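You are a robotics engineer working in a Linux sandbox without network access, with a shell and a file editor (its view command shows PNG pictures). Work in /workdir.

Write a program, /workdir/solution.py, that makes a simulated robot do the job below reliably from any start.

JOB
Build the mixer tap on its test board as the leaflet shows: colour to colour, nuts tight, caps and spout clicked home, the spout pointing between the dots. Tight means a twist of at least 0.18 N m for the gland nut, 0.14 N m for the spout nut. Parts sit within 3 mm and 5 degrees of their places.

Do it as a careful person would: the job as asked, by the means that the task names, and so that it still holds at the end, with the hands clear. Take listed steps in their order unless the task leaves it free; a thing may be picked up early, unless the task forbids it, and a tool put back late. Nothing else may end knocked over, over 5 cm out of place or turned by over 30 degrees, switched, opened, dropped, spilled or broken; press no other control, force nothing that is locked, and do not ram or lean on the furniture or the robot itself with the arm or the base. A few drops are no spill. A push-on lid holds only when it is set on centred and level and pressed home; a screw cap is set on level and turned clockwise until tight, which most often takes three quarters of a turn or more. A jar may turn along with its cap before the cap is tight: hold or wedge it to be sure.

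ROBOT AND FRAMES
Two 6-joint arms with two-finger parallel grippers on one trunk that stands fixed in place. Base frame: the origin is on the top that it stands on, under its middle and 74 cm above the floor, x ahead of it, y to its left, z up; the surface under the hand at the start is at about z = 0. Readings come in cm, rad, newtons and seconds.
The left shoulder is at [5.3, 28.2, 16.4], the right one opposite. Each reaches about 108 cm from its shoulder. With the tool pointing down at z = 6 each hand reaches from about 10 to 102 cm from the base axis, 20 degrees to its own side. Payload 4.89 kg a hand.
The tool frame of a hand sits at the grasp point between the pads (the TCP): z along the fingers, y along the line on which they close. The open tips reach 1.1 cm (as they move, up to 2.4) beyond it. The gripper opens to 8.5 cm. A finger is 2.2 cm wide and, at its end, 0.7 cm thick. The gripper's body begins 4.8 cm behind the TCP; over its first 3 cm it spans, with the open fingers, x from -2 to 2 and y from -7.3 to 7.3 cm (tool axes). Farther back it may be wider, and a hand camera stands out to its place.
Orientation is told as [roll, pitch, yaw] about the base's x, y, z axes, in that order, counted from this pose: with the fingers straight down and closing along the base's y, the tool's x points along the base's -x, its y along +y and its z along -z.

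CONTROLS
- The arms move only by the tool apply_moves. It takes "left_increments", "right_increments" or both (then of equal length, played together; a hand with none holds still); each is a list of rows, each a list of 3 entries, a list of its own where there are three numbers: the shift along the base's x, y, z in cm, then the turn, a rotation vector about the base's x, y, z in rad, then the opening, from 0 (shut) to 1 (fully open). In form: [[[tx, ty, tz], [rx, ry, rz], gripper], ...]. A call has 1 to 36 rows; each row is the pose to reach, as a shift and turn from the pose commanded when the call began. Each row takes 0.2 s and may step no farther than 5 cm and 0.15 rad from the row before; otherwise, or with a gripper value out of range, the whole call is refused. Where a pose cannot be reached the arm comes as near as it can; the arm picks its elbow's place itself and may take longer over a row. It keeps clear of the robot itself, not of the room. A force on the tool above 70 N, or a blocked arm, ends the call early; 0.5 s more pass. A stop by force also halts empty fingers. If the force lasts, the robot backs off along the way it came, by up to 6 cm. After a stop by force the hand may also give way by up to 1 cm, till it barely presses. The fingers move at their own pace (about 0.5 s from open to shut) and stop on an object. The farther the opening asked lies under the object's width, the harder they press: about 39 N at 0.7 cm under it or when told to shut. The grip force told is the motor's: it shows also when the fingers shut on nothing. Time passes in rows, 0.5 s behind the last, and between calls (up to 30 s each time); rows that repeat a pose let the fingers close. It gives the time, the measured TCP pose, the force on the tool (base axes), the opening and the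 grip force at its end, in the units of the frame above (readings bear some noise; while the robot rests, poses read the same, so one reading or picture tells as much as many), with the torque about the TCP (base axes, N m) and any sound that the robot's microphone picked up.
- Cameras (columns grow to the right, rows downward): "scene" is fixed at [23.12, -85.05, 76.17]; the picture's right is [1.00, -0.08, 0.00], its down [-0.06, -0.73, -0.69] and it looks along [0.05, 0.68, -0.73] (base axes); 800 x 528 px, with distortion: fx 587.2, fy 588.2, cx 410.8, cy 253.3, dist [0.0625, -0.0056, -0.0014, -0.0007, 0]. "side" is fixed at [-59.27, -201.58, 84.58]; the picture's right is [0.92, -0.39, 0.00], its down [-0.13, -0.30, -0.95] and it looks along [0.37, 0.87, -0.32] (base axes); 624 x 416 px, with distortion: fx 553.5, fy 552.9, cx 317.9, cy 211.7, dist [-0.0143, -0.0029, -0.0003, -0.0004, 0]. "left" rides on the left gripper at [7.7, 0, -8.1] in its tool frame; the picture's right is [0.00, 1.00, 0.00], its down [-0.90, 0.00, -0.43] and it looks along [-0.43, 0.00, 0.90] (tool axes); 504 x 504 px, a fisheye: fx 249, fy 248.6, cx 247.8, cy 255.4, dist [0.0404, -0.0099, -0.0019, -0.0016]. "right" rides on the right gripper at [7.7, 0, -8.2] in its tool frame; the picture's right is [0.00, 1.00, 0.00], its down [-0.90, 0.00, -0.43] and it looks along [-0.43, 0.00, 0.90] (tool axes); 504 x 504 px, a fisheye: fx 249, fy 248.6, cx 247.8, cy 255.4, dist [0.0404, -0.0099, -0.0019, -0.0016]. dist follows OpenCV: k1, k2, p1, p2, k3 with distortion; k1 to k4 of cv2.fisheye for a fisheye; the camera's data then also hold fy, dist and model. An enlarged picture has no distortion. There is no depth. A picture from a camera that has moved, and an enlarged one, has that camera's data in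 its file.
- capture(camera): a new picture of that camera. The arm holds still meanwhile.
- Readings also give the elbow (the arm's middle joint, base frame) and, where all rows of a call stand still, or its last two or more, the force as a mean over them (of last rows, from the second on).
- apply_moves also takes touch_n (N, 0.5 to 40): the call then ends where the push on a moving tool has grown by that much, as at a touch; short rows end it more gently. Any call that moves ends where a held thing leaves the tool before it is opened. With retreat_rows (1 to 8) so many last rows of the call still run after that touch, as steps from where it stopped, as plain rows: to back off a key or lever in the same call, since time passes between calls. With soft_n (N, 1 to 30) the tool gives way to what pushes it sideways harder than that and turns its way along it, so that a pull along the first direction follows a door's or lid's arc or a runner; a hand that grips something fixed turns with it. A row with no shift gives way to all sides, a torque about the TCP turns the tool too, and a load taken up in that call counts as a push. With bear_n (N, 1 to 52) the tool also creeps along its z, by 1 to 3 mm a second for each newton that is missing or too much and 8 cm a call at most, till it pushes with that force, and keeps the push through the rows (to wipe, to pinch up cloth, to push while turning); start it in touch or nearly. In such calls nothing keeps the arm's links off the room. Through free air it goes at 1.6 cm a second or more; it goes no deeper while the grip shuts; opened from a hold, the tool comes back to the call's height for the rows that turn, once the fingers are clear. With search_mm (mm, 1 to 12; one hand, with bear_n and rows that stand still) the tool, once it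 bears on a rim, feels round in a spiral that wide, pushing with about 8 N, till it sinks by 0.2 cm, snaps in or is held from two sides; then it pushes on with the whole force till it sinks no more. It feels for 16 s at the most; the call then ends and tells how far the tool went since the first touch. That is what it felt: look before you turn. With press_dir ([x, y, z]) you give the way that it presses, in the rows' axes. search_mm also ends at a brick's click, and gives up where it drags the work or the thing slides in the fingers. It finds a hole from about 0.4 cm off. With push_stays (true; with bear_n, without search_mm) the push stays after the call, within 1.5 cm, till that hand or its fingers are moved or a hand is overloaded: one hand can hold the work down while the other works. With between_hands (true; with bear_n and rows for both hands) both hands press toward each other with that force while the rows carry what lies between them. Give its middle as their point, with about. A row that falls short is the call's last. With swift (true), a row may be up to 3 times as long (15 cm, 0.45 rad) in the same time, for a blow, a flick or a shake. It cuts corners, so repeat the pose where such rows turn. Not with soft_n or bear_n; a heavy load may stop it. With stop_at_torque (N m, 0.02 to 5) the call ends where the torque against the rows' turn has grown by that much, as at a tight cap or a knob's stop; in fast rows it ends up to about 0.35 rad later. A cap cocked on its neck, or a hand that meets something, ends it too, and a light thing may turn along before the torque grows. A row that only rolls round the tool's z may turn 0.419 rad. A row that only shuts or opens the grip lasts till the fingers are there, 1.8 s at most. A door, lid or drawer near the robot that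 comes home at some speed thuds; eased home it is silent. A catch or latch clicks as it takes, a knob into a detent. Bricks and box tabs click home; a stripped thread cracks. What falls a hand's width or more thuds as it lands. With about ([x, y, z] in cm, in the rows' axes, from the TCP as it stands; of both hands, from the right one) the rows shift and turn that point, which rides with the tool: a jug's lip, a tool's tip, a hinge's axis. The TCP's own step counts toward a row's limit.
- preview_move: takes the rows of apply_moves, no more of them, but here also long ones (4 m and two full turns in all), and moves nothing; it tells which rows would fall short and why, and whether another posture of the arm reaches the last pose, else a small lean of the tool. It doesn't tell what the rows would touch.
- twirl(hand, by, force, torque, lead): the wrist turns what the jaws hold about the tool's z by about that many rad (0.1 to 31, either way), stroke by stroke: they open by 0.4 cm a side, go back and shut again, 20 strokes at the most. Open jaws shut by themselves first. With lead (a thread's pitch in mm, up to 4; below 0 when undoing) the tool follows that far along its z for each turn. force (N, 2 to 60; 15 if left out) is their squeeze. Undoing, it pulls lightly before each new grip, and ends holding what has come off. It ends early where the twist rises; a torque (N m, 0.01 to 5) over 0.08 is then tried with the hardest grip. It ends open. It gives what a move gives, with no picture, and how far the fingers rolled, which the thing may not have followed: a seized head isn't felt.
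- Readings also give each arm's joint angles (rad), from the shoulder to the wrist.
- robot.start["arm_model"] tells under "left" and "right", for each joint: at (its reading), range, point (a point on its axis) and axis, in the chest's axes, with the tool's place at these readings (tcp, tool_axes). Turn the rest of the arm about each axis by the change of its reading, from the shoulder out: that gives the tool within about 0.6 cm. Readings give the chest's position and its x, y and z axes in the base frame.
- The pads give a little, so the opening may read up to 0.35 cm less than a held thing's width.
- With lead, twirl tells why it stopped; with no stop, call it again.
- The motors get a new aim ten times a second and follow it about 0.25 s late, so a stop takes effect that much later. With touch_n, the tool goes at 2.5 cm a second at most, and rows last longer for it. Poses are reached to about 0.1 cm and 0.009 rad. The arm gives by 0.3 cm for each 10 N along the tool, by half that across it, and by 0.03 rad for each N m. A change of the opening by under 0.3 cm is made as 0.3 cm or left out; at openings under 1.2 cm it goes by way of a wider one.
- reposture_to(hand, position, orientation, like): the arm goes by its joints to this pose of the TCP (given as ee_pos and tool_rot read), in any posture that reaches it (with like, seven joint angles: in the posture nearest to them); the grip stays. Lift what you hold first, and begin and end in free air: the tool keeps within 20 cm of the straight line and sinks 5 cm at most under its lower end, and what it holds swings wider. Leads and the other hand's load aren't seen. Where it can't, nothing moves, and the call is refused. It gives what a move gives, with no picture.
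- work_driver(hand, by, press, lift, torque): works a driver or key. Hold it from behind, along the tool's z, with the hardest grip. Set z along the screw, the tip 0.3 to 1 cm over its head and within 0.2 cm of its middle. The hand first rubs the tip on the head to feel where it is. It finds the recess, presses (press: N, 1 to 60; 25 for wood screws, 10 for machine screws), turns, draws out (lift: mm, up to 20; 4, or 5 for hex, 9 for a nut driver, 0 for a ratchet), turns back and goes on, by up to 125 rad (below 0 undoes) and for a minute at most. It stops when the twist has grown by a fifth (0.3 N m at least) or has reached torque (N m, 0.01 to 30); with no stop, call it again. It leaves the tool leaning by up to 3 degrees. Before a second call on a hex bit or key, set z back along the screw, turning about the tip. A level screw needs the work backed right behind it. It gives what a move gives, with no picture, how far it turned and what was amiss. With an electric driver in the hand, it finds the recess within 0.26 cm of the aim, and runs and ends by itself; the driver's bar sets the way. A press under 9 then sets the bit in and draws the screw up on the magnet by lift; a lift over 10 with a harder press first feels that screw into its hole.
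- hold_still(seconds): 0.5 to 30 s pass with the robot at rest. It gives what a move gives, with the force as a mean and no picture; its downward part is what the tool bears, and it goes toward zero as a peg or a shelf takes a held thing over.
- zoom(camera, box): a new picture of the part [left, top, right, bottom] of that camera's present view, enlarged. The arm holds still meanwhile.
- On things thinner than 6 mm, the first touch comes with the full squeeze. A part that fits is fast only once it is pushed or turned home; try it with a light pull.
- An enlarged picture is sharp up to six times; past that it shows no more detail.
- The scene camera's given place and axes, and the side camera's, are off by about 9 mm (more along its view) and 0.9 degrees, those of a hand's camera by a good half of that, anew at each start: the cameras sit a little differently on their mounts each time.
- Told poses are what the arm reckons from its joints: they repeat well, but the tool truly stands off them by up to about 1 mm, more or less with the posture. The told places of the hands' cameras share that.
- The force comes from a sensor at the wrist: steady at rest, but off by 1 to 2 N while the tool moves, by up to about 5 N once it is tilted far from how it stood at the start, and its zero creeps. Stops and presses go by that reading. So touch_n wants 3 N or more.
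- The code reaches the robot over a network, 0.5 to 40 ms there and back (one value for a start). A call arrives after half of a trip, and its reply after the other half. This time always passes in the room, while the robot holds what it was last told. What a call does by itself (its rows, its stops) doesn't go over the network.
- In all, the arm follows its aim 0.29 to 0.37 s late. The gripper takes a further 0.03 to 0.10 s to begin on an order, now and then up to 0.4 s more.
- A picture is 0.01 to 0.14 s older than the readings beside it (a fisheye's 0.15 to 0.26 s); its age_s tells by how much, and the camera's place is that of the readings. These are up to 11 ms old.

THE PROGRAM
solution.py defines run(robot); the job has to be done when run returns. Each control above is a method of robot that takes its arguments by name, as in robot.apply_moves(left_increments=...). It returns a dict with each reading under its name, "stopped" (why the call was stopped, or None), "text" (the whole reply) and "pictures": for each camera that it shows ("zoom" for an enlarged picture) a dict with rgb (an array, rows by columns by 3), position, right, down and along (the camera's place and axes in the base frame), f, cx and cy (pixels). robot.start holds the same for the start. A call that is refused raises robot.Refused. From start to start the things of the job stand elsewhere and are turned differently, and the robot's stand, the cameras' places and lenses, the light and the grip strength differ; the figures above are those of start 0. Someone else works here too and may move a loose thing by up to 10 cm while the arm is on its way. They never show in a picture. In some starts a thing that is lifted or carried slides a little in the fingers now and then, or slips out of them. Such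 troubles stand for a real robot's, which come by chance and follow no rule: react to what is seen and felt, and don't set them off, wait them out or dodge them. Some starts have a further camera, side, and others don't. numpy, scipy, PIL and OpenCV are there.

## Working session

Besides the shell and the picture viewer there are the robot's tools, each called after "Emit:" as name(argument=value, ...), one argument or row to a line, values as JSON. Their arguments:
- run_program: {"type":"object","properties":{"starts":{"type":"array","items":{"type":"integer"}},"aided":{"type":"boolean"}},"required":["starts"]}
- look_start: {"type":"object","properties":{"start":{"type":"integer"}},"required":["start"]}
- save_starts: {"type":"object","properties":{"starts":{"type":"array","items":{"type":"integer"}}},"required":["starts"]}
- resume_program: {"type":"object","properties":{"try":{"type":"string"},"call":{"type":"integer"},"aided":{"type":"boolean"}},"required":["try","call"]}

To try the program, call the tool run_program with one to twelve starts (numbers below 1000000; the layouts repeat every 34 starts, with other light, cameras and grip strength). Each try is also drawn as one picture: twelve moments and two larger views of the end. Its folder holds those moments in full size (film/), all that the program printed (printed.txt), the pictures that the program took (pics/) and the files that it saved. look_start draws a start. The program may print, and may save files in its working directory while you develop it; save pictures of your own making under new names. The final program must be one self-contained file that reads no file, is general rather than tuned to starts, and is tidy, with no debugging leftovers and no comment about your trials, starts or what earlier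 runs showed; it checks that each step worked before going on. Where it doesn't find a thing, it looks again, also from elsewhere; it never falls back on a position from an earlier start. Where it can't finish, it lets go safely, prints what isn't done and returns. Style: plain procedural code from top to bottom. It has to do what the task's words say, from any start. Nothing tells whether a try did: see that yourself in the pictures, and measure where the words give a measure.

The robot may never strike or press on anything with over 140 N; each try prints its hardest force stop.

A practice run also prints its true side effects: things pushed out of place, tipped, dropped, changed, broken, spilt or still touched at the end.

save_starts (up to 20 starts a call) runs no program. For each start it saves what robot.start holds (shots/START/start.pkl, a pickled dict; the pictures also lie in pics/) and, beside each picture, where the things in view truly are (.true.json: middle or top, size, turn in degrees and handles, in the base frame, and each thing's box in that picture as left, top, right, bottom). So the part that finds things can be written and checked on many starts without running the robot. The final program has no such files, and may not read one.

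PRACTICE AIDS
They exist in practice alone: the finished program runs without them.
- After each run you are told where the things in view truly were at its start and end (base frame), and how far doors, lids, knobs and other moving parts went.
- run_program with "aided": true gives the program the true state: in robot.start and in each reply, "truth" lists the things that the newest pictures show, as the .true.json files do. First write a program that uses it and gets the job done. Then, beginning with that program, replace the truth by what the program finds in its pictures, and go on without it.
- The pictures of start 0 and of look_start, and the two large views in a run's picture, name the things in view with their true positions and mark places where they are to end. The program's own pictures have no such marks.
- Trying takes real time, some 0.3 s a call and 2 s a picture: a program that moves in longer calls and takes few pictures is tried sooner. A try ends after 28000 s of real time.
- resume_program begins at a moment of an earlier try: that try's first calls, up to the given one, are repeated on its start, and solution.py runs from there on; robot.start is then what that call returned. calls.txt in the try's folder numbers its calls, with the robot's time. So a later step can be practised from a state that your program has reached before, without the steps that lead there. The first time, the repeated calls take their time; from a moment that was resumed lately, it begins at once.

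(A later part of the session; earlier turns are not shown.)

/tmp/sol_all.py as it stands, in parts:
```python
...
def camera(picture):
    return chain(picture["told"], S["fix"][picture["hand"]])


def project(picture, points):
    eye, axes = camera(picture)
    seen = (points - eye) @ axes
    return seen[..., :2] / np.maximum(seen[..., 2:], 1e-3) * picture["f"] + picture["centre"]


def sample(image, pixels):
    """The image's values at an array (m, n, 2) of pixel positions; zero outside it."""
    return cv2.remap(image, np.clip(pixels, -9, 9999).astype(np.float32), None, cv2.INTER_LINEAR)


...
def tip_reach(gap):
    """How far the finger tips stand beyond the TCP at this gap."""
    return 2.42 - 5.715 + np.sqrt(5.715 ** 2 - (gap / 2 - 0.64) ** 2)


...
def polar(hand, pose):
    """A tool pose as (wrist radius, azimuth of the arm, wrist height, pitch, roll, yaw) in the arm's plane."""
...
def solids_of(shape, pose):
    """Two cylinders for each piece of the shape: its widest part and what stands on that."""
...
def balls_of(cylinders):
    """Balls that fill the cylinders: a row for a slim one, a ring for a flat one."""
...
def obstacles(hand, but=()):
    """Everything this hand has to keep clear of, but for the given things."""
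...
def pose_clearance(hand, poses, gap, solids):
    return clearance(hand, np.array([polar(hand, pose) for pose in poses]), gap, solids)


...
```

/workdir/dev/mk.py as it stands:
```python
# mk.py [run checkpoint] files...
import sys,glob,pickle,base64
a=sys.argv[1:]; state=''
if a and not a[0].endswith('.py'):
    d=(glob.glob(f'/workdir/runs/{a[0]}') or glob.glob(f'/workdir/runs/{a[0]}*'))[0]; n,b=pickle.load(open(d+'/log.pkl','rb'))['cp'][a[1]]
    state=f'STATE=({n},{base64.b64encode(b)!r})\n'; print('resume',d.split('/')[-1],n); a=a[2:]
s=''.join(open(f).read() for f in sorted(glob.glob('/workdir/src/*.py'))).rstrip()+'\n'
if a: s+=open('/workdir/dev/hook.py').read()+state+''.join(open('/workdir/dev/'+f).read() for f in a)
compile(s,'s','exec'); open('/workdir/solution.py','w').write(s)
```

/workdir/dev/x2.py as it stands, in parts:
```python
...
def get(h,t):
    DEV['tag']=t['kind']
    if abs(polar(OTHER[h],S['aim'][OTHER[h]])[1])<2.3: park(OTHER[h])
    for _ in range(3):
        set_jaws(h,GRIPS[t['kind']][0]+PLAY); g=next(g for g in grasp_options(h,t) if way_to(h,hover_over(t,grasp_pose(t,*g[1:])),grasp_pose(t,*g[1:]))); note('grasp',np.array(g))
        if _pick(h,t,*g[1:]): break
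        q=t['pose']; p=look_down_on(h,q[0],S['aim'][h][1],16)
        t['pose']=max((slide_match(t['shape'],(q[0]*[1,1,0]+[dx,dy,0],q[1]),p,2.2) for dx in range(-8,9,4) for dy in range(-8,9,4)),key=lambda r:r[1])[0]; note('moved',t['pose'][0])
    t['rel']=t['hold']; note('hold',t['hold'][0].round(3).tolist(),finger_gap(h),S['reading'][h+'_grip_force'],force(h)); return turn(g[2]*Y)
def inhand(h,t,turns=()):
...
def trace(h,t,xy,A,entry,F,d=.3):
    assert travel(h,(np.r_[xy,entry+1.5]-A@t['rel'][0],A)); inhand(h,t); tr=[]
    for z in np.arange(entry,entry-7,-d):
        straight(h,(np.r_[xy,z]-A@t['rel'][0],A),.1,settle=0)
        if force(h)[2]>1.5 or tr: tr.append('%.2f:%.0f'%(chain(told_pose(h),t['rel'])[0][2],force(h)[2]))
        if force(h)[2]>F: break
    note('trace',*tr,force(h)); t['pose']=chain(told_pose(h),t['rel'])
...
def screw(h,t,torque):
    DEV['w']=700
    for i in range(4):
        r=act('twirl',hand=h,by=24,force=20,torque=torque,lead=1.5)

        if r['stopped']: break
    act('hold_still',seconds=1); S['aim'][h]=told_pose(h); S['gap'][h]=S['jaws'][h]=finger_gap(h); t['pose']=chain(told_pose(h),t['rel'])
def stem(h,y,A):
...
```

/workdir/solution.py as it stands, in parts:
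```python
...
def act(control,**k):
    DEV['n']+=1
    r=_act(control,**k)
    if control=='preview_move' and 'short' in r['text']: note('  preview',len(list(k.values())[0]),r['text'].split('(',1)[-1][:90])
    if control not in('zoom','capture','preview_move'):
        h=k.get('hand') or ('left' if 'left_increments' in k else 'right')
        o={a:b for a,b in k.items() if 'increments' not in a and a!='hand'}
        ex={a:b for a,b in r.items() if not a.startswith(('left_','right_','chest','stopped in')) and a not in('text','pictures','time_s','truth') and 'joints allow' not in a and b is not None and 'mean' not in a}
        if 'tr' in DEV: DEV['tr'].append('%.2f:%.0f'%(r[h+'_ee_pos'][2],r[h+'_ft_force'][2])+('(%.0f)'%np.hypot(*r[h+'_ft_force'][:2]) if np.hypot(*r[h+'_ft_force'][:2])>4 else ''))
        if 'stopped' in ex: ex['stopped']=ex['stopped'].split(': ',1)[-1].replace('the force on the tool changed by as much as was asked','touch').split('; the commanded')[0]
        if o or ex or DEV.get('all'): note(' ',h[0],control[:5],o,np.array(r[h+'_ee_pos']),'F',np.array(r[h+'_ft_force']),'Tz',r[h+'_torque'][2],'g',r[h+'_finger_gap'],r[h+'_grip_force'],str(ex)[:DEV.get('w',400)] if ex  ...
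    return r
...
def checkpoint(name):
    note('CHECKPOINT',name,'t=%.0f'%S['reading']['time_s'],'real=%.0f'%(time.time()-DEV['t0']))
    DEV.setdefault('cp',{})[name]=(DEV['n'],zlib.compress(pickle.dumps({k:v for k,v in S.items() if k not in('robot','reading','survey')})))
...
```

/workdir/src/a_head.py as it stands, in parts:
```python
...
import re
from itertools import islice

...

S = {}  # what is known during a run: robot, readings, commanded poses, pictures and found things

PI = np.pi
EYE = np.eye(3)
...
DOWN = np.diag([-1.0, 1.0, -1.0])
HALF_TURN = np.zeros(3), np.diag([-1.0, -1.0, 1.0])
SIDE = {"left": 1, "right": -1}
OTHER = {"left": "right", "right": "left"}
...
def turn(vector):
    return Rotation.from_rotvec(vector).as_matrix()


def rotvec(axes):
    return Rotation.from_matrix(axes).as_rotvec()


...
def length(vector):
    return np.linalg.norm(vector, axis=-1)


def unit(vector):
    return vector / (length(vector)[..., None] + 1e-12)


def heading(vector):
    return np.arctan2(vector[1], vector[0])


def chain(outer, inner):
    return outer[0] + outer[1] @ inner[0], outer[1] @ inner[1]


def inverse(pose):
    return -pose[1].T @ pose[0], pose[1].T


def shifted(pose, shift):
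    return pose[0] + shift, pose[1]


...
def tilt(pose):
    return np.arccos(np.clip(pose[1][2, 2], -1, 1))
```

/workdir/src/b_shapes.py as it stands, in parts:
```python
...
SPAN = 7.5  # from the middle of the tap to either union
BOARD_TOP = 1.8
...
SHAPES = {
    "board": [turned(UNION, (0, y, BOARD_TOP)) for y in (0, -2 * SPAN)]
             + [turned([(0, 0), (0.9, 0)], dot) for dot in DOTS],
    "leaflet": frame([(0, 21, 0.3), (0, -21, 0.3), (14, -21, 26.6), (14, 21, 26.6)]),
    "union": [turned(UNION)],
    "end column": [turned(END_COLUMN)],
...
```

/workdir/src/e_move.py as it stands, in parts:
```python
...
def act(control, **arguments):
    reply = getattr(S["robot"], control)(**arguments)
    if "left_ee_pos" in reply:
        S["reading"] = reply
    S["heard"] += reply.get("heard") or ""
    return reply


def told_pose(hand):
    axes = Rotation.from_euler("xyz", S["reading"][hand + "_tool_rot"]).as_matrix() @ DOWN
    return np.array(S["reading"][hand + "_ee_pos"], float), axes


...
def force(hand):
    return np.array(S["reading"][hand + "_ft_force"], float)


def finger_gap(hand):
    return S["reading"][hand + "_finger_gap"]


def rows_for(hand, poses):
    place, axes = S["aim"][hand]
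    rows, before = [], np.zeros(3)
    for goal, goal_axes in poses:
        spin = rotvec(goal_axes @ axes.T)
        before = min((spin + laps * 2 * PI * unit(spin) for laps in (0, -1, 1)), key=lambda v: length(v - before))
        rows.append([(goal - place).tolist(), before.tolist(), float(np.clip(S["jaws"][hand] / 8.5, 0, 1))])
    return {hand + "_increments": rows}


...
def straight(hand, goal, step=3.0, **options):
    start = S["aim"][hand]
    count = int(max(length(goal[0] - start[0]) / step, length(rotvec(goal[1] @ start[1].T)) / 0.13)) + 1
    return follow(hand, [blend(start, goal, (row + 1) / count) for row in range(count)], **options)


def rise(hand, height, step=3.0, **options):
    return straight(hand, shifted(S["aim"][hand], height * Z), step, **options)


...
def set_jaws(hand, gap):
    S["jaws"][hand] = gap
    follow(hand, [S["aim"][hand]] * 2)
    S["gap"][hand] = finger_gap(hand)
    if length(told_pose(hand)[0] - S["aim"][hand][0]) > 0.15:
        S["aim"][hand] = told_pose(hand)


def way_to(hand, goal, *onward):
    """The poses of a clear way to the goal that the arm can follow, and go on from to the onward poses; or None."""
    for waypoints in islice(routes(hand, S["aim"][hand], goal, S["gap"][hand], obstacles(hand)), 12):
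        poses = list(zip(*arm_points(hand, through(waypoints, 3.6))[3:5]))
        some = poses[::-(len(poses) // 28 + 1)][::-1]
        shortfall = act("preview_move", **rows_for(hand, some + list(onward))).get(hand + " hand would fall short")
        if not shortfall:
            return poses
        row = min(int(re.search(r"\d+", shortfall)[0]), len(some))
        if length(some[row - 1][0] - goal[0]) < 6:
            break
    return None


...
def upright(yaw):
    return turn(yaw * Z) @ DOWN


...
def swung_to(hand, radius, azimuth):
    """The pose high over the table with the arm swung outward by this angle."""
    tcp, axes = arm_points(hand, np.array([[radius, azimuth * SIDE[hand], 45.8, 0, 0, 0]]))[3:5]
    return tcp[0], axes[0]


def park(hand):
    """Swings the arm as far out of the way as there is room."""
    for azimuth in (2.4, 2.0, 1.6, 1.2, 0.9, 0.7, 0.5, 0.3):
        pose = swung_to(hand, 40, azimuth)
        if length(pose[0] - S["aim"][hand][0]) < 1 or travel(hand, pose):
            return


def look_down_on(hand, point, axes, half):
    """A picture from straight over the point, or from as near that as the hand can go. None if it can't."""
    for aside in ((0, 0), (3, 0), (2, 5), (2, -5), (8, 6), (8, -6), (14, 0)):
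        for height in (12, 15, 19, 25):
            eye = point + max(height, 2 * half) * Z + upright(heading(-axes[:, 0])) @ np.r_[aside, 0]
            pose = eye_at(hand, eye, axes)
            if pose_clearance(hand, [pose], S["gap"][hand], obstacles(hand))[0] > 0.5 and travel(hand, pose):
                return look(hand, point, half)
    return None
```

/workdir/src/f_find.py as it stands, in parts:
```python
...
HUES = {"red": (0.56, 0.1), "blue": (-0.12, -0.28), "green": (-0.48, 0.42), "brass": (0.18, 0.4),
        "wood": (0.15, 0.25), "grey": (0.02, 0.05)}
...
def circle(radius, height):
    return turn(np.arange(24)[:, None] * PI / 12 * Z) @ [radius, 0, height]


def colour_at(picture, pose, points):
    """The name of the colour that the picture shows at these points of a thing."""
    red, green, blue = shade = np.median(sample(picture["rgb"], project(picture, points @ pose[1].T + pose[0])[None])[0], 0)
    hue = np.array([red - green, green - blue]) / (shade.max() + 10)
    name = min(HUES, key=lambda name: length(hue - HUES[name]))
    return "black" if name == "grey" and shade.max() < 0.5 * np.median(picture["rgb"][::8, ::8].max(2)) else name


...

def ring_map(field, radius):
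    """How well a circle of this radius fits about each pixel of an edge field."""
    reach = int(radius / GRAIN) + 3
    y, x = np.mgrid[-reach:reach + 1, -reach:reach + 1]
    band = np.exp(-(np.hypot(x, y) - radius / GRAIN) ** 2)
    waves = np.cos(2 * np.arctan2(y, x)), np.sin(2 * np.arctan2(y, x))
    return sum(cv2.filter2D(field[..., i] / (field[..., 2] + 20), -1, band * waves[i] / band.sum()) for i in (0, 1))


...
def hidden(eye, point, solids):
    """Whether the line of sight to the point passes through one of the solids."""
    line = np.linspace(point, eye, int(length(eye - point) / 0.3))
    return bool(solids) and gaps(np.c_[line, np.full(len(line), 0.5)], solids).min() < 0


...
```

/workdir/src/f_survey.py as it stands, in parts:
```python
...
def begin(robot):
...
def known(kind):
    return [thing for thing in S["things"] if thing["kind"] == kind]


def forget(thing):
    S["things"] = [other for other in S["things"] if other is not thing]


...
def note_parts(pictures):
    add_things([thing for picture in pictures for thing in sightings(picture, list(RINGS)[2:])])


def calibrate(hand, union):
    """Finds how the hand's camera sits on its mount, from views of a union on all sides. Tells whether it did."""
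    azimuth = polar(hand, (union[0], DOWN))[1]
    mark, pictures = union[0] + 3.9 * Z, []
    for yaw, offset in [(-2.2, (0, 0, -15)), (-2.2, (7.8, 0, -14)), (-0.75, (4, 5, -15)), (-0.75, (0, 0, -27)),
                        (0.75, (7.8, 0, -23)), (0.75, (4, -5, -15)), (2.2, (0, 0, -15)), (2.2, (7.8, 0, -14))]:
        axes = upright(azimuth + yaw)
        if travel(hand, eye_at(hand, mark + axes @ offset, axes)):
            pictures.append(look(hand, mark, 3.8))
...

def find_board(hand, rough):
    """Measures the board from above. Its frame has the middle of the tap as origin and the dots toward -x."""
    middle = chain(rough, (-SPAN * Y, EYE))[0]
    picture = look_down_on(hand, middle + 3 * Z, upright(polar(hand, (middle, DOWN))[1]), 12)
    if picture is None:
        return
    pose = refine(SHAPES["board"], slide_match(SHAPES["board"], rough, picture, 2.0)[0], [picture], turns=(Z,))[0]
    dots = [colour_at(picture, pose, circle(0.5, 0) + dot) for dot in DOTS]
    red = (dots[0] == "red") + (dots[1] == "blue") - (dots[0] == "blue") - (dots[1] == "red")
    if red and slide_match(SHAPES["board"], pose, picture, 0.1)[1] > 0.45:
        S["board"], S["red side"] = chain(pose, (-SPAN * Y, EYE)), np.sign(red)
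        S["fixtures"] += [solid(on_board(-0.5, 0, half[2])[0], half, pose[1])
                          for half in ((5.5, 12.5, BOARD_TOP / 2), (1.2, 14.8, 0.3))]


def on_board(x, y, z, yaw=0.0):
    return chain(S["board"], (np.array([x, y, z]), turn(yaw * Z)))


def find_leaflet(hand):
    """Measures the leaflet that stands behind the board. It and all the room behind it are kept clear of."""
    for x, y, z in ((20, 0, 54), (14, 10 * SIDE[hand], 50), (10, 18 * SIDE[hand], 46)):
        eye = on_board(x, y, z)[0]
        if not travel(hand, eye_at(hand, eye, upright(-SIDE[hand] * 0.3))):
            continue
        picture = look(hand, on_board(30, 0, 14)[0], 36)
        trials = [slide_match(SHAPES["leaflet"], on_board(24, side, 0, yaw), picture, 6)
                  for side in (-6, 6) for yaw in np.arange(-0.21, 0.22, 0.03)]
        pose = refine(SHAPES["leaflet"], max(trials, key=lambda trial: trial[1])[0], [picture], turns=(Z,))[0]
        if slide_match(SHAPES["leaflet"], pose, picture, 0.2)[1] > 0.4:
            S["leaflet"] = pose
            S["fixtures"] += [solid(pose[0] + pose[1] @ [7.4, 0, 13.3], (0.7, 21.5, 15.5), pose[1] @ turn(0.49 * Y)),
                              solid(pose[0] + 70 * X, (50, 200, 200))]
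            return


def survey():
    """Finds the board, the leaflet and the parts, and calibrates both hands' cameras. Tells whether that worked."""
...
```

```bash
cd /workdir && python - <<'E'
p='src/f_find.py'; s=open(p).read()
old=s[s.index('def colour_at('):s.index('def ring_map(')]
s=s.replace(old,'''def colours_at(picture, pose, points):
    """The names of the colours that the picture shows at these points of a thing."""
    shades = sample(picture["rgb"], project(picture, points @ pose[1].T + pose[0])[None])[0].astype(float)
    hues = -np.diff(shades) / (shades.max(1, keepdims=True) + 10)
    names = np.array(list(HUES))[cdist(hues, list(HUES.values())).argmin(1)]
    dark = shades.max(1) < 0.5 * np.median(picture["rgb"][::8, ::8].max(2))
    return np.where((names == "grey") & dark, "black", names).tolist()


def colour_at(picture, pose, points):
    names = colours_at(picture, pose, points)
    return max(names, key=names.count)


def band_votes(picture, pose):
    """Above zero where the mixer body shows its blue band along its x axis and its red one against it."""
    eye, votes = chain(inverse(pose), camera(picture))[0], 0
    for end in (1, -1):
        band = np.vstack([circle(1.92, z) for z in (2.4, 2.6, 2.8)])
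        facing = (band * [1, 1, 0]) @ (eye - end * SPAN * X) > 1.92 ** 2
        names = np.array(colours_at(picture, pose, band + end * SPAN * X))[facing]
        votes += end * (sum(names == "blue") - sum(names == "red"))
    return votes


''')
s=s.replace('''    """Whether the line of sight to the point passes through one of the solids."""
    line = np.linspace(point, eye, int(length(eye - point) / 0.3))''','''    """Whether the line of sight through the point down to the table meets one of the solids."""
    line = np.linspace(eye + (point - eye) * eye[2] / (eye[2] - point[2]), eye, 150)''')
open(p,'w').write(s)
E
cat > src/g_pick.py <<'E'
# ---------------------------------------------------------------- picking up

# width: between the shut jaws; tips: height of the finger tips over the foot; shut, open: the gaps asked for;
# aside: from the part's axis to the TCP along the jaws (the soft ring is taken by its wall)
Grip = namedtuple("Grip", "width tips shut open aside", defaults=[0.0])
GRIPS = {
    "wall rose": Grip(5.6, 0.15, 4.6, 6.8), "union seal": Grip(2.3, 0.12, 2.25, 3.5),
    "mixer body": Grip(3.8, 3.0, 2.8, 5.0), "cartridge": Grip(0.8, 4.55, 0.0, 2.0),
    "gland nut": Grip(3.75, 0.25, 2.7, 4.9), "spout bush": Grip(2.36, 1.9, 1.3, 3.5),
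    "spout ring": Grip(0.9, 0.35, 0.5, 1.47, 1.085), "spout nut": Grip(3.95, 0.5, 2.9, 5.1),
    "valve cover": Grip(4.55, 0.2, 3.5, 5.8), "cross lever": Grip(2.1, 0.3, 1.1, 3.3),
    "index cap": Grip(1.87, 0.25, 0.8, 3.1), "spout": Grip(1.85, 12.6, 0.0, 3.6),
}
LONG = {"mixer body": 9.4, "cross lever": 3.4, "spout": 12.0}  # how far the parts that aren't round reach out


def height_of(shape):
    return max(chain(piece["pose"], (z * Z, EYE))[0][2] + r * length(piece["pose"][1][:2, 2])
               for piece in shape for r, z in piece["profile"])


def radius_of(kind):
    return LONG.get(kind, SHAPES[kind][0]["profile"][:, 0].max())


def top_of(thing):
    return thing["pose"][0] + height_of(thing["shape"]) * thing["pose"][1][:, 2]


def focus_of(thing):
    """The middle and the half width of a close picture of the thing."""
    height = height_of(thing["shape"])
    return thing["pose"][0] + 0.65 * height * thing["pose"][1][:, 2], max(radius_of(thing["kind"]), 0.35 * height) + 1.5


def grasp_pose(thing, yaw, lean=0.0, offset=0.0, high=False):
    """The tool pose that takes a standing part, offset along the pads. A long part's own yaw is added."""
    grip = GRIPS[thing["kind"]]
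    yaw += heading(thing["pose"][1][:, 0]) if thing["kind"] in LONG else 0
    axes = upright(yaw) @ turn(lean * Y)
    tips = height_of(thing["shape"]) - 0.5 if high else grip.tips
    raised = 1.1 * abs(np.sin(lean)) + offset * np.sin(lean)
    return thing["pose"][0] + (tips + raised) * Z - axes @ [offset, grip.aside, tip_reach(grip.width)], axes


def hover_over(thing, grasp, extra=0.0):
    back = (height_of(thing["shape"]) - GRIPS[thing["kind"]].tips + 1.5) / -grasp[1][2, 2]
    return shifted(grasp, extra * Z - back * grasp[1][:, 2])


def grasp_options(hand, thing):
    """The ways (merit, hand, (yaw, lean, offset, high)) in which this hand has room to take the thing."""
    kind, options = thing["kind"], []
    solids = obstacles(hand, [thing])
    yaws = (0, PI) if kind in LONG else np.arange(32) * PI / 16
    most = {"spout": 0, "spout ring": 0.15}.get(kind, 0.7)
    manners = [(lean, offset, False) for lean in (0, 0.15, -0.15, 0.3, -0.3, 0.5, -0.5, 0.7, -0.7)
               for offset in (0, 0.6, -0.6)
               if 1.1 * abs(np.sin(lean)) + offset * np.sin(lean) < 0.4 and max(abs(lean), abs(offset)) <= most]
    for lean, offset, high in manners + [(0, 0, True)] * ("nut" in kind):
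        grasps = [grasp_pose(thing, yaw, lean, offset, high) for yaw in yaws]
        poses = grasps + [hover_over(thing, grasp, extra) for extra in (0, 5) for grasp in grasps]
        free = pose_clearance(hand, poses, GRIPS[kind].open, solids).reshape(3, -1).min(0)
        awkward = 1.5 * abs(lean) + 0.4 * abs(offset) + 0.3 * high
        options += [(min(room, 1.0) + 0.1 * room - 0.08 * abs(polar(hand, grasp)[5]) - awkward, hand, (yaw, lean, offset, high))
                    for yaw, grasp, room in zip(yaws, grasps, free) if room > 0.1]
        if not awkward and free.max() > 2.5:
            break
    return options


def measure(thing, pictures, reach, turns=()):
    """Where a thing is, from two pictures of it: (pose, fit)."""
    shape = thing["shape"]
    first, fit = slide_match(shape, thing["pose"], pictures[0], reach)
    ray = unit(focus_of(thing)[0] - camera(pictures[0])[0])
    sideways = unit(np.cross(ray, camera(pictures[1])[0] - camera(pictures[0])[0]))
    second, second_fit = slide_match(shape, first, pictures[1], 0.8, (ray, 0.15 * sideways))
    return refine(shape, second, pictures, EYE, turns + (Z,) * (thing["kind"] in LONG))[0], min(fit, second_fit)


def take_hold(hand, thing):
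    """Notes that the thing rides with the hand from now on."""
    thing["hold"] = chain(inverse(S["aim"][hand]), thing["pose"])
    S["held"][hand] = thing
    S["load"][hand] = balls_of(solids_of(thing["shape"], thing["hold"]))


def let_go(hand, thing):
    """Opens the jaws and lifts them clear of the thing."""
    thing["pose"] = chain(told_pose(hand), thing["hold"])
    set_jaws(hand, GRIPS[thing["kind"]].open)
    S["held"][hand], S["load"][hand] = None, np.zeros((0, 4))
    straight(hand, hover_over(thing, S["aim"][hand]), 0.7)


def hold_seen(hand, thing):
    """How the thing sits between the fingers, by a picture: (pose in the tool frame, fit)."""
    tool = S["aim"][hand]
    pose, shape = chain(tool, thing["hold"]), thing["shape"]
    if thing["kind"] == "spout":
        collar, pivot = pose[0] + 3 * pose[1][:, 2], pose[0] + 14.3 * pose[1][:, 2]
        picture = look(hand, collar, 4)
        seen, fit = slide_match(shape[:2], pose, picture, 2, tool[1].T)
        shift = refine(shape[:2], seen, [picture], tool[1].T[:2])[0][0] - pose[0]
        swing = turn(np.cross(unit(collar - pivot), unit(collar + shift - pivot)))
        return chain(inverse(tool), (pivot + swing @ (pose[0] - pivot), swing @ pose[1])), fit
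    picture = look(hand, *focus_of({**thing, "pose": pose}))
    pose, fit = slide_match(shape, pose, picture, 0.8, (tool[1][:, 0], 0.3 * tool[1][:, 1]))
    turns = (tool[1][:, 1],) + (pose[1][:, 2],) * (thing["kind"] in LONG)
    return chain(inverse(tool), refine(shape, pose, [picture], EYE, turns)[0]), fit


def pick(hand, thing, way):
    """Measures the thing closely, takes it and lifts it. Tells whether that worked."""
    kind, grip, floor = thing["kind"], GRIPS[thing["kind"]], thing["pose"][0][2]
    above = look_down_on(hand, *focus_of(thing), grasp_pose(thing, *way)[1])
    if above is None:
        return False
    pose, fit = slide_match(thing["shape"], thing["pose"], above, 1.5)
    if fit < 0.35:
        return False
    thing["pose"] = refine(thing["shape"], pose, [above], turns=(Z,) * (kind in LONG))[0]
    if not travel(hand, hover_over(thing, grasp_pose(thing, *way))):
        return False
    aslant = look(hand, *focus_of(thing))
    pose, fit = measure(thing, [above, aslant], 0.2, (thing["pose"][1][:, 1],) * (kind == "spout"))
    if fit < 0.3 or abs(pose[0][2] - floor) > (1.0 if kind == "spout" else 0.35):
        return False
    thing["pose"] = np.r_[pose[0][:2], floor], pose[1]
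    if kind == "mixer body" and band_votes(aslant, pose) + band_votes(above, pose) <= 0:
        thing["pose"] = chain(thing["pose"], HALF_TURN)
        return False
    grasp = grasp_pose(thing, *way)
    hover = hover_over(thing, grasp)
    straight(hand, hover)
    if not straight(hand, grasp, 0.4, touch_n=5):
        straight(hand, hover)
        return False
    set_jaws(hand, grip.shut)
    take_hold(hand, thing)
    thing["first seen"], fit = hold_seen(hand, thing)
    if abs(finger_gap(hand) - grip.width) > 0.3 or fit < 0.3:
        let_go(hand, thing)
        return False
    straight(hand, shifted(grasp, 4.5 * pose[1][:, 2]) if kind == "spout" else hover, 0.7)
    return True


E
cat > src/h_build.py <<'E'
# ---------------------------------------------------------------- fitting a part

# over, base: the shape that marks the part's place, and the height of its foot; the rest are heights of the part's
# foot: entry where it meets the tap, caught where it can no longer fall off, seat where it ends.
# fingers, press: the gap and the force with which the finger tips press it home.
Place = namedtuple("Place", "over base entry caught seat fingers press")
PLACES = {
    "wall rose": Place("union", BOARD_TOP, 6.4, 2.1, 1.8, 2.9, 15),
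    "union seal": Place("union", BOARD_TOP, 6.4, 6.2, 5.0, 1.6, 25),
    "mixer body": Place("union", BOARD_TOP, 6.4, 3.9, 3.6, 1.4, 30),
    "cartridge": Place("end column", 3.6, 9.8, 9.58, 7.0, 0.0, 45),
    "gland nut": Place("end column", 3.6, 14.0, 9.9, 9.2, None, None),
    "spout bush": Place("middle column", 3.6, 9.8, 9.62, 7.4, 1.0, 45),
    "spout ring": Place("spout bush", 7.4, 10.6, 10.42, 9.8, 2.5, 15),
    "spout nut": Place("spout bush", 7.4, 10.6, 9.9, 9.2, None, None),
    "valve cover": Place("gland nut", 9.2, 14.0, 9.8, 9.5, 1.6, 15),
    "cross lever": Place("stem", 7.0, 14.0, 11.8, 11.5, 1.1, 15),
    "index cap": Place("stem", 7.0, 14.0, 13.75, 13.4, 0.0, 55),
    "spout": Place("spout nut", 9.2, 11.2, 8.6, 8.17, None, None),
}
# the leaflet's order: each part, its side (red 1, middle 0, blue -1) and, where it matters, its colour
STEPS = [
    ("wall rose", 1, None), ("wall rose", -1, None), ("union seal", 1, None), ("union seal", -1, None),
    ("mixer body", 0, None), ("cartridge", 1, "red"), ("cartridge", -1, "blue"),
    ("gland nut", 1, None), ("gland nut", -1, None), ("spout bush", 0, None), ("spout ring", 0, None),
    ("spout nut", 0, None), ("valve cover", 1, None), ("valve cover", -1, None),
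    ("cross lever", 1, None), ("cross lever", -1, None), ("index cap", 1, "red"), ("index cap", -1, "blue"),
    ("spout", 0, None),
]
PUSH_FITS = ("union seal", "cartridge", "spout bush")
CLICKING = ("index cap", "spout")
TWISTS = {"gland nut": 0.3, "spout nut": 0.25}  # N m, safely over what counts as tight


def planned_seat(kind, side):
    yaw = PI if kind == "spout" else -S["red side"] * PI / 2
    return on_board(0, side * S["red side"] * SPAN, PLACES[kind].seat, yaw)


def tool_for(seat, hold, height):
    """The tool pose that has the held part over its seat, with its foot at this height."""
    return chain((np.r_[seat[0][:2], height], seat[1]), inverse(hold))


def best_spin(hand, kind, seat, hold):
    """The turn of the part about its axis that leaves the hand most room at the seat; None if none does."""
    count = {"mixer body": 1, "spout": 1, "cross lever": 2}.get(kind, 24)
    spins = [(np.zeros(3), turn(2 * PI * k / count * Z)) for k in range(count)]
    tools = [tool_for(chain(seat, spin), hold, z) for z in (PLACES[kind].caught, PLACES[kind].entry + 2) for spin in spins]
    free = pose_clearance(hand, tools, GRIPS[kind].open, obstacles(hand, on_axis(seat))).reshape(2, -1).min(0)
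    merits = [min(room, 2) - 0.3 * abs(polar(hand, tool)[5]) - 9 * (room < 0.1) for room, tool in zip(free, tools)]
    return spins[np.argmax(merits)] if free.max() >= 0.1 else None


def on_axis(seat):
    """The body and the parts that are fitted on the same axis as this seat."""
    return [thing for thing in S["things"] if thing.get("fitted")
            and (thing["kind"] == "mixer body" or length((thing["pose"][0] - seat[0])[:2]) < 1)]


def ready(hand, gap):
    park(OTHER[hand])
    set_jaws(hand, gap)


def choose(things, seat):
    """The easiest of these things to fetch: (thing, hand, way to grasp it, spin at the seat), or None."""
    options, aims = [], dict(S["aim"])
    for hand in SIDE:
        S["aim"][OTHER[hand]] = swung_to(OTHER[hand], 40, 2.4)
        away = length(aims[hand][0] - seat[0]) > 20
        options += [(merit - 0.25 * away - 0.5 * thing.get("tried " + hand, 0) + min(thing["fit"], 0.7), thing, hand, way)
                    for thing in things for merit, _, way in grasp_options(hand, thing)]
        S["aim"].update(aims)
    for _, thing, hand, way in sorted(options, key=lambda option: -option[0])[:150]:
        grasp = grasp_pose(thing, *way)
        spin = best_spin(hand, thing["kind"], seat, chain(inverse(grasp), thing["pose"]))
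        if spin:
            park(OTHER[hand])
            if S["jaws"][hand] != GRIPS[thing["kind"]].open:
                set_jaws(hand, GRIPS[thing["kind"]].open)
            if way_to(hand, hover_over(thing, grasp), grasp):
                return thing, hand, way, spin
    return None


def measured_seat(hand, kind, seat, axes):
    """The seat as close pictures of the tap show it; None if they don't."""
    place, found = PLACES[kind], []
    for along in (SPAN, -SPAN) if kind == "mixer body" else (0,):
        mark = {"shape": SHAPES[place.over], "pose": (np.r_[seat[0][:2], place.base] + along * seat[1][:, 0], EYE)}
        picture = look_down_on(hand, top_of(mark), 2.7, axes)
        if picture is None:
            return None
        pose, fit = slide_match(mark["shape"], mark["pose"], picture, 0.5)
        if fit < 0.3:
            return None
        found.append(refine(mark["shape"], pose, [picture])[0][0])
    axes = turn(heading(found[0] - found[1]) * Z) if len(found) > 1 else seat[1]
    return np.r_[np.mean(found, 0)[:2], place.seat], axes


def still_held(hand, thing):
    """Checks by a picture that the thing is in the fingers, and notes it if it has slid there."""
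    seen, fit = hold_seen(hand, thing)
    if fit < 0.3 or abs(finger_gap(hand) - GRIPS[thing["kind"]].width) > 0.3:
        return False
    slide = chain(seen, inverse(thing["first seen"]))
    hold = chain(slide, thing["hold"])
    sight = unit(hold[0] - S["mount"][hand][0])
    if thing["kind"] == "spout":
        thing["hold"] = seen
    elif length(np.cross(hold[0] - thing["hold"][0], sight)) > 0.07 or length(rotvec(slide[1])) > 0.03:
        thing["hold"], thing["first seen"] = hold, seen
    return True


def set_on(hand, thing, seat):
    """Lowers the held part onto the tap, feeling round till it is caught there. Tells whether it is."""
    place = PLACES[thing["kind"]]
    lowest = 5.7 if thing["kind"] == "union seal" else place.seat - 0.3
    height = place.entry
    for offset in [np.zeros(3), *circle(0.12, 0)[::4], *circle(0.25, 0)[2::4]]:
        aim = shifted(seat, offset)
        straight(hand, tool_for(aim, thing["hold"], height + 0.3), 0.7)
        straight(hand, tool_for(aim, thing["hold"], lowest), 0.15, touch_n=4)
        height = chain(told_pose(hand), thing["hold"])[0][2]
        if height > place.caught:
            height = place.caught - 0.15 + push(hand, tool_for(aim, thing["hold"], place.caught - 0.15)[0][2], 10)
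        if height <= place.caught:
            return True
        straight(hand, tool_for(aim, thing["hold"], height + 0.3), 0.3)
    straight(hand, tool_for(seat, thing["hold"], place.entry + 1.5), 0.5)
    return False


def tighten(hand, thing, seat):
    """Screws the nut on till the twist has risen to what it needs. Tells whether it did."""
    if length(thing["hold"][0][:2]) > 0.15 or thing["hold"][1][2, 2] > -0.999:
        let_go(hand, thing)
        grasp = grasp_pose(thing, polar(hand, S["aim"][hand])[1])
        if not (travel(hand, hover_over(thing, grasp, 3)) and straight(hand, grasp, 0.4, touch_n=5)):
            return False
        set_jaws(hand, GRIPS[thing["kind"]].shut)
        take_hold(hand, thing)
    rise(hand, -0.1)
    tight = False
    for _ in range(3):
        stop = act("twirl", hand=hand, by=24, force=20, torque=TWISTS[thing["kind"]], lead=1.5)["stopped"]
        tight = "rose to the torque" in (stop or "")
        if tight:
            break
    S["aim"][hand], S["jaws"][hand] = told_pose(hand), finger_gap(hand)
    return tight


def press_home(hand, thing, seat):
    """Presses on the part with the finger tips. Tells whether they came down to where its top belongs."""
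    place = PLACES[thing["kind"]]
    top = np.r_[seat[0][:2], place.seat + height_of(thing["shape"]) + tip_reach(place.fingers)]
    pose = top, upright(heading(-S["aim"][hand][1][:, 0]))
    set_jaws(hand, place.fingers)
    if not travel(hand, shifted(pose, (place.entry - place.seat + 1.5) * Z)):
        return False
    hover = S["aim"][hand]
    straight(hand, pose, 0.2, touch_n=3)
    short = push(hand, top[2], place.press)
    straight(hand, hover, 1.0)
    return short < 0.2


def seated(hand, thing, seat):
    """Measures the fitted part from two sides and tells whether it is at its seat."""
    axes = upright(heading(-S["aim"][hand][1][:, 0]))
    expected = {**thing, "pose": seat}
    above = look_down_on(hand, *focus_of(expected), axes)
    if above is None or not travel(hand, shifted(S["aim"][hand], axes @ [5, 3, -1])):
        return False
    pose, fit = measure(expected, [above, look(hand, *focus_of(expected))], 0.4)
    turned_by = length(rotvec(pose[1] @ seat[1].T))
    return fit > 0.3 and length(pose[0] - seat[0]) < (0.8 if thing["kind"] == "spout" else 0.27) and turned_by < 0.07


def fit_part(hand, thing, seat):
    """Carries the held part to its seat, fixes it there and lets go. Tells whether it sits as it should."""
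    kind, place = thing["kind"], PLACES[thing["kind"]]
    travel(hand, tool_for(seat, thing["hold"], place.entry + 1.5))
    if not (still_held(hand, thing) and set_on(hand, thing, seat)):
        return False
    S["heard"], fixed = "", True
    if kind in TWISTS:
        fixed = tighten(hand, thing, seat)
    elif kind in PUSH_FITS[1:] + CLICKING:
        push(hand, tool_for(seat, thing["hold"], place.seat - 2 * (kind == "spout"))[0][2], 56 if kind == "spout" else 20)
    let_go(hand, thing)
    if kind in PUSH_FITS or (kind == "index cap" and "snap" not in S["heard"]):
        fixed = press_home(hand, thing, seat)
    if kind in CLICKING:
        fixed = "snap" in S["heard"]
    return fixed and (seated(hand, thing, seat) or bool(place.press and press_home(hand, thing, seat) and seated(hand, thing, seat)))


def do_step(kind, side, colour):
    planned = planned_seat(kind, side)
    for _ in range(4):
        things = [thing for thing in known(kind) if not thing.get("fitted") and colour in (None, thing["colour"])]
        choice = choose(things, planned)
        if choice is None:
            return False
        thing, hand, way, spin = choice
        hold = chain(inverse(grasp_pose(thing, *way)), thing["pose"])
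        axes = upright(heading(-tool_for(chain(planned, spin), hold, 0)[1][:, 0]))
        seat = measured_seat(hand, kind, planned, axes)
        if seat is None:
            return False
        if not pick(hand, thing, way):
            picture = look_down_on(hand, thing["pose"][0], 15, S["aim"][hand][1])
            if picture and slide_match(thing["shape"], thing["pose"], picture, 0.3)[1] < 0.4:
                forget(thing)
                note_parts([picture])
            continue
        if not fit_part(hand, thing, chain(seat, spin)):
            return False
        thing.update(pose=seat, fitted=True)
        return True
    return False


E
sed -i 's/def look_down_on(hand, point, axes, half)/def look_down_on(hand, point, half, axes)/' src/e_move.py
sed -i 's/look_down_on(hand, middle + 3 \* Z, upright(polar(hand, (middle, DOWN))\[1\]), 12)/look_down_on(hand, middle + 3 * Z, 12, upright(polar(hand, (middle, DOWN))[1]))/' src/f_survey.py
sed -i 's/^from itertools import islice/from collections import namedtuple\nfrom itertools import islice/' src/a_head.py
python - <<'E'
p='src/f_survey.py'; s=open(p).read()
s=s.replace('''(1.2, 14.8, 0.3))]
''','''(1.2, 14.8, 0.3))] + solids_of(SHAPES["board"][:2], pose)
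''')
open(p,'w').write(s)
E
cat > dev/hook.py <<'E'

# ======== development hooks (not part of the final program)
import pickle,time,os,base64,zlib,traceback
np.set_printoptions(suppress=True,precision=2,linewidth=220,legacy='1.25')
DEV={'n':0,'pics':[],'t0':time.time(),'d':0}
def fmt(x):
    if isinstance(x,(float,np.floating)): return '%.2f'%x
    if isinstance(x,dict) and 'kind' in x: return brief(x)
    if isinstance(x,dict) and 'rgb' in x: return 'pic%d'%x['i']
    if isinstance(x,np.ndarray) and x.shape==(3,3):
        e=Rotation.from_matrix(x if x[2,2]>0 else x@DOWN).as_euler('ZYX',degrees=True); return ('' if x[2,2]>0 else 'd')+'<%.1f %.1f %.1f>'%tuple(e)
    if isinstance(x,np.ndarray): return '['+' '.join('%.2f'%v for v in x.ravel())+']'
    if isinstance(x,(tuple,list)): return '('+' '.join(map(fmt,x))+')'
    return str(x)
def brief(t): return '%s%s(%.1f,%.1f%s%s %.2f)'%(t['colour'][0]+'.' if t.get('colour') in('red','blue') else '',t['kind'][0]+t['kind'].split()[-1][:4],*t['pose'][0][:2],' y%.0f'%np.degrees(heading(t['pose'][1][:,0])) if len(t['shape'])>1 else '',' tilt%.0f'%np.degrees(tilt(t['pose'])) if tilt(t['pose'])>.1 else '',t['fit'])
def note(*a):
    with open('log.txt','a') as f: print(f"[{DEV['n']} p{len(DEV['pics'])-1}]",*map(fmt,a),file=f)
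_act=act
def act(control,**k):
    DEV['n']+=1
    r=_act(control,**k)
    if control=='preview_move' and 'short' in r['text']: note('  preview',len(list(k.values())[0]),r['text'].split('(',1)[-1][:70])
    if control not in('zoom','capture','preview_move'):
        h=k.get('hand') or ('left' if 'left_increments' in k else 'right')
        o={a:b for a,b in k.items() if 'increments' not in a and a!='hand'}
        ex={a:b for a,b in r.items() if not a.startswith(('left_','right_','chest','stopped in')) and a not in('text','pictures','time_s','truth') and 'joints allow' not in a and b is not None and 'mean' not in a}
        if 'tr' in DEV: DEV['tr'].append('%.2f:%.0f'%(r[h+'_ee_pos'][2],r[h+'_ft_force'][2])+('(%.0f)'%np.hypot(*r[h+'_ft_force'][:2]) if np.hypot(*r[h+'_ft_force'][:2])>6 else ''))
        if 'stopped' in ex: ex['stopped']=ex['stopped'].split(': ',1)[-1].replace('the force on the tool changed by as much as was asked','touch').split('; the commanded')[0].replace('the twist at the wrist rose to the torque asked for','tight')
        odd=ex.get('stopped','touch') not in('touch','tight') or ex.get('heard','snap')!='snap' or any('reach' in a for a in ex)
        if ex or DEV.get('all'): note('!!' if odd else ' ',h[0],control[:5],np.array(r[h+'_ee_pos']),'F',np.array(r[h+'_ft_force']),'g',r[h+'_finger_gap'],str(ex)[:300])
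    return r
_look=look
def look(*a,**k):
    p=_look(*a,**k); p['i']=len(DEV['pics']); p['call']=DEV['n']
    DEV['pics'].append({**{k:v for k,v in p.items() if k not in('rgb','edges')},'fits':[],'tag':DEV.get('tag','')})
    return p
_refine=refine
def refine(shape,pose,pictures,*a,**k):
    r=_refine(shape,pose,pictures,*a,**k)
    for p in pictures: DEV['pics'][p['i']]['fits'][:]=[(shape,r[0],r[1])]
    return r
_slide=slide_match
def slide_match(shape,pose,p,*a,**k):
    r=_slide(shape,pose,p,*a,**k); DEV['pics'][p['i']]['fits'][:]=[(shape,r[0],r[1])]; DEV['fit']=r[1]; return r
def checkpoint(name):
    note('CHECKPOINT',name,'t=%.0f'%S['reading']['time_s'],'real=%.0f'%(time.time()-DEV['t0']),'cpu=%.0f'%time.process_time())
    DEV.setdefault('cp',{})[name]=(DEV['n'],zlib.compress(pickle.dumps({k:v for k,v in S.items() if k not in('robot','reading')})))
def dump():
    pickle.dump(dict(pics=DEV['pics'],mount=S.get('mount'),fix=S.get('fix'),cp=DEV.get('cp'),things=S.get('things')),open('log.pkl','wb'))
def restore(robot):
    S.update(pickle.loads(zlib.decompress(base64.b64decode(STATE[1]))),robot=robot,reading=robot.start); DEV['n']=STATE[0]
    if 'left_ee_pos' not in robot.start: act('hold_still',seconds=.5)
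_push=push
def push(h,stop,limit):
    DEV['tr']=[]; r=_push(h,stop,limit); note(' push',stop,limit,'->',r,*DEV.pop('tr')); return r
def spy(name,extra=lambda *a,**k:()):
    if name not in globals(): return
    f=globals()[name]
    def g(*a,**k):
        r=f(*a,**k); note(('!! ' if r is False else '')+name,r,*extra(*a,**k)); return r
    globals()[name]=g
for n in 'choose measure set_on tighten press_home seated fit_part put_down'.split(): spy(n)
spy('measured_seat',lambda *a:(DEV['fit'],))
spy('hold_seen',lambda h,t:('nominal',t['hold'],'g',finger_gap(h),S['reading'][h+'_grip_force']))
spy('pick',lambda *a:(DEV['fit'],))
spy('still_held',lambda h,t:(t['hold'],))
spy('calibrate',lambda h,u:(h,S['fix'][h]))
spy('find_leaflet',lambda h:(S['leaflet'],DEV['fit']))
spy('find_board',lambda *a:(S['board'],DEV['fit']))
_travel=travel
def travel(h,g):
    r=_travel(h,g)
    if not r: note('  no travel',h,g)
    return r
_add=add_things
def add_things(f):
    n=len(S['things']); _add(f); note('added',*sorted(S['things'][n:],key=lambda t:t['kind']))
E
cat > dev/y1.py <<'E'
def run(robot):
    try:
        if 'STATE' in globals(): restore(robot)
        else:
            begin(robot); assert survey(); note('survey',len(S['things']),*known('spout')); S['step']=0
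        while S['step']<len(STEPS):
            st=STEPS[S['step']]; checkpoint(str(S['step'])); DEV['tag']=st[0]; note('STEP',S['step'],*st)
            if not do_step(*st): note('!! FAILED',*st); print('failed at',st); break
            S['step']+=1
        else: note('ALL DONE'); checkpoint('end')
    except Exception: note('!! CRASH',traceback.format_exc()[-700:])
    finally: dump()
E
python dev/mk.py y1.py
```

```text
(no output)
```

Emit:
run_program(
  starts=[3],
)

```text
start 3: the program ran to its end; ended at 449 s after 306 calls; force stops 0; side effects: none; picture: runs/034_start3/film.png
truly, at the start (base frame, cm): mixer body middle [21.1, 44.2, 3.1], turned 139.0 degrees; wall rose middle [27.1, -19.2, 0.8], turned 116.0 degrees; union seal middle [22.1, 0.1, 0.4], turned 141.0 degrees; red cartridge middle [39.4, -9.0, 3.5], turned -36.0 degrees; valve cover middle [48.6, 52.8, 1.0], turned -7.0 degrees; cross lever middle [47.5, 2.5, 0.9], turned -67.0 degrees; wall rose middle [14.2, 3.5, 0.8], turned -86.0 degrees; union seal middle [45.7, -17.6, 0.4], turned 118.0 degrees; blue cartridge middle [13.0, -13.7, 3.5], turned -30.0 degrees; valve cover middle [22.7, 27.4, 1.0], turned -47.0 degrees; cross lever middle [10.4, -26.4, 0.9], turned -115.0 degrees; spout bush middle [38.0, -24.1, 1.6], turned 72.0 degrees; spout ring middle [47.5, -29.1, 0.4], turned 42.0 degrees; gland nut middle [42.0, 24.2, 0.7], turned -72.0 degrees; red index cap middle [30.6, 34.1, 0.6], turned 2.0 degrees; gland nut middle [35.5, 40.6, 0.7], turned -91.0 degrees
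truly, at the end (base frame, cm): mixer body middle [21.1, 44.2, 3.1], turned 139.0 degrees; wall rose middle [31.5, 22.5, 2.6], turned 146.0 degrees; union seal middle [31.2, 7.8, 6.1], turned 135.0 degrees; red cartridge middle [39.4, -9.0, 3.5], turned -36.0 degrees; valve cover middle [48.6, 52.8, 1.0], turned -7.0 degrees; cross lever middle [47.5, 2.5, 0.9], turned -67.0 degrees; wall rose middle [31.6, 7.5, 2.6], turned -137.0 degrees; union seal middle [31.5, 22.6, 5.4], turned 162.0 degrees; blue cartridge middle [13.0, -13.7, 3.5], turned -30.0 degrees; valve cover middle [22.7, 27.4, 1.0], turned -47.0 degrees; cross lever middle [10.4, -26.4, 0.9], turned -115.0 degrees; spout bush middle [38.0, -24.1, 1.6], turned 72.0 degrees; spout ring middle [47.5, -29.1, 0.4], turned 42.0 degrees; gland nut middle [42.0, 24.2, 0.7], turned -72.0 degrees; red index cap middle [30.6, 34.1, 0.6], turned 2.0 degrees; gland nut middle [35.5, 40.6, 0.7], turned -91.0 degrees
failed at ('union seal', -1, None)
```

```bash
cd /workdir && for d in $(ls -d runs/* | tail -1); do echo $d; tail -n 60 $d/log.txt | cut -c1-260; done
```

```text
runs/034_start3
[157 p61] fit_part True
[157 p61] CHECKPOINT 1 t=245 real=182 cpu=30
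[157 p61] STEP 1 wall rose -1 None
[158 p61] choose (wrose(14.1,3.4 0.84) right (2.75 0 0 False) ([0.00 0.00 0.00] <-15.0 0.0 0.0>))
[161 p62] measured_seat ([31.48 7.52 1.80] <-89.9 0.0 0.0>) 0.68
[167 p64] measure (([14.18 3.48 0.04] <0.0 0.0 0.0>) 0.01)
[167 p64] !! pick False 0.01
[170 p65] added wrose(13.4,-4.1 0.86)
[171 p65] choose (wrose(13.4,-4.1 0.86) right (1.77 -0.15 0 False) ([0.00 0.00 0.00] <45.0 0.0 0.0>))
[174 p66] measured_seat ([31.51 7.52 1.80] <-89.9 0.0 0.0>) 0.66
[180 p68] measure (([13.37 -4.13 0.06] <0.0 0.0 0.0>) 0.79)
[184 p69] hold_seen (([0.05 -0.00 2.24] d<101.1 -1.7 8.4>) 0.71) nominal ([0.05 0.00 2.31] d<101.1 -1.7 8.4>) g 5.45 38.70
[185 p69] pick True 0.71
[188 p70] hold_seen (([0.03 -0.03 2.34] d<101.1 -1.7 8.7>) 0.67) nominal ([0.05 0.00 2.31] d<101.1 -1.7 8.4>) g 5.45 39.20
[188 p70] still_held True ([0.05 0.00 2.31] d<101.1 -1.7 8.4>)
[191 p70]   r apply [31.39 7.26 4.13] F [0.90 0.70 0.60] g 5.45 {'stopped': 'touch'}
[191 p70] set_on True
[199 p72] measure (([31.57 7.54 1.81] <-44.9 0.0 0.0>) 0.48)
[199 p72] seated True
[199 p72] fit_part True
[199 p72] CHECKPOINT 2 t=309 real=227 cpu=32
[199 p72] STEP 2 union seal 1 None
[201 p72] choose (useal(45.8,-17.6 0.79) right (0.20 0 0 False) ([0.00 0.00 0.00] <135.0 0.0 0.0>))
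[204 p73] measured_seat ([31.51 22.51 5.00] <-89.9 0.0 0.0>) 0.67
[211 p75] measure (([45.76 -17.56 0.05] <0.0 0.0 0.0>) 0.53)
[215 p76] hold_seen (([-0.03 0.02 2.52] d<11.3 -0.2 -0.0>) 0.40) nominal ([0.00 0.00 2.52] d<11.2 0.0 0.0>) g 2.28 1.40
[216 p76] pick True 0.40
[220 p77] hold_seen (([-0.06 0.02 2.92] d<11.3 -0.1 -0.0>) 0.38) nominal ([0.00 0.00 2.52] d<11.2 0.0 0.0>) g 2.28 1.60
[220 p77] still_held True ([-0.02 -0.00 2.91] d<11.3 0.1 0.0>)
[222 p77]   r apply [31.48 22.50 8.92] F [0.30 -0.30 -1.20] g 2.28 {'stopped': 'touch'}
[222 p77] set_on True
[228 p77]   r apply [31.56 22.58 9.36] F [0.40 -0.60 1.20] g 1.56 {'stopped': 'touch'}
[238 p77]  push 8.22 25 -> -0.02 9.36:5 9.18:6 9.17:11 9.02:14 8.91:16 8.58:16 8.38:16 8.20:19 8.20:24 8.22:3
[239 p77] press_home True
[245 p79] measure (([31.52 22.57 5.07] <45.1 0.0 0.0>) 0.64)
[245 p79] seated True
[245 p79] fit_part True
[245 p79] CHECKPOINT 3 t=373 real=274 cpu=34
[245 p79] STEP 3 union seal -1 None
[247 p79] choose (useal(22.0,0.0 0.81) right (0.98 0 0 False) ([0.00 0.00 0.00] <90.0 0.0 0.0>))
[250 p80] measured_seat ([31.49 7.52 5.00] <-89.9 0.0 0.0>) 0.65
[256 p82] measure (([22.11 0.14 0.02] <0.0 0.0 0.0>) 0.60)
[260 p83] hold_seen (([0.04 0.12 2.48] d<56.3 -0.2 -0.3>) 0.32) nominal ([0.00 0.00 2.52] d<56.2 0.0 0.0>) g 2.12 2.40
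[261 p83] pick True 0.32
[264 p84] hold_seen (([-0.03 -0.03 2.59] d<56.3 -0.5 -0.8>) 0.33) nominal ([0.00 0.00 2.52] d<56.2 0.0 0.0>) g 2.12 2.70
[264 p84] still_held True ([-0.07 -0.15 2.62] d<56.3 -0.3 -0.5>)
[266 p84]   r apply [31.38 7.54 8.62] F [1.00 -0.40 0.70] g 2.37 {'stopped': 'touch'}
[266 p84] set_on True
[272 p84]   r apply [31.47 7.53 9.19] F [0.30 0.20 1.00] g 1.61 {'stopped': 'touch'}
[281 p84]  push 8.22 25 -> 0.14 9.12:4 8.99:8 8.82:9 8.51:7 8.49:12 8.42:17 8.37:21 8.36:27 8.43:2
[282 p84] press_home True
[288 p86] measure (([31.50 7.49 5.28] <0.1 0.0 0.0>) 0.21)
[288 p86] !! seated False
[292 p86]   r apply [31.51 7.53 8.64] F [1.00 0.40 0.90] g 1.56 {'stopped': 'touch'}
[299 p86]  push 8.22 25 -> 0.09 8.61:5 8.56:10 8.49:14 8.44:19 8.34:22 8.31:28 8.32:2(6)
[300 p86] press_home True
[306 p88] measure (([31.49 7.47 5.29] <0.1 0.0 0.0>) 0.21)
[306 p88] !! seated False
[306 p88] !! fit_part False
[306 p88] !! FAILED union seal -1 None
```

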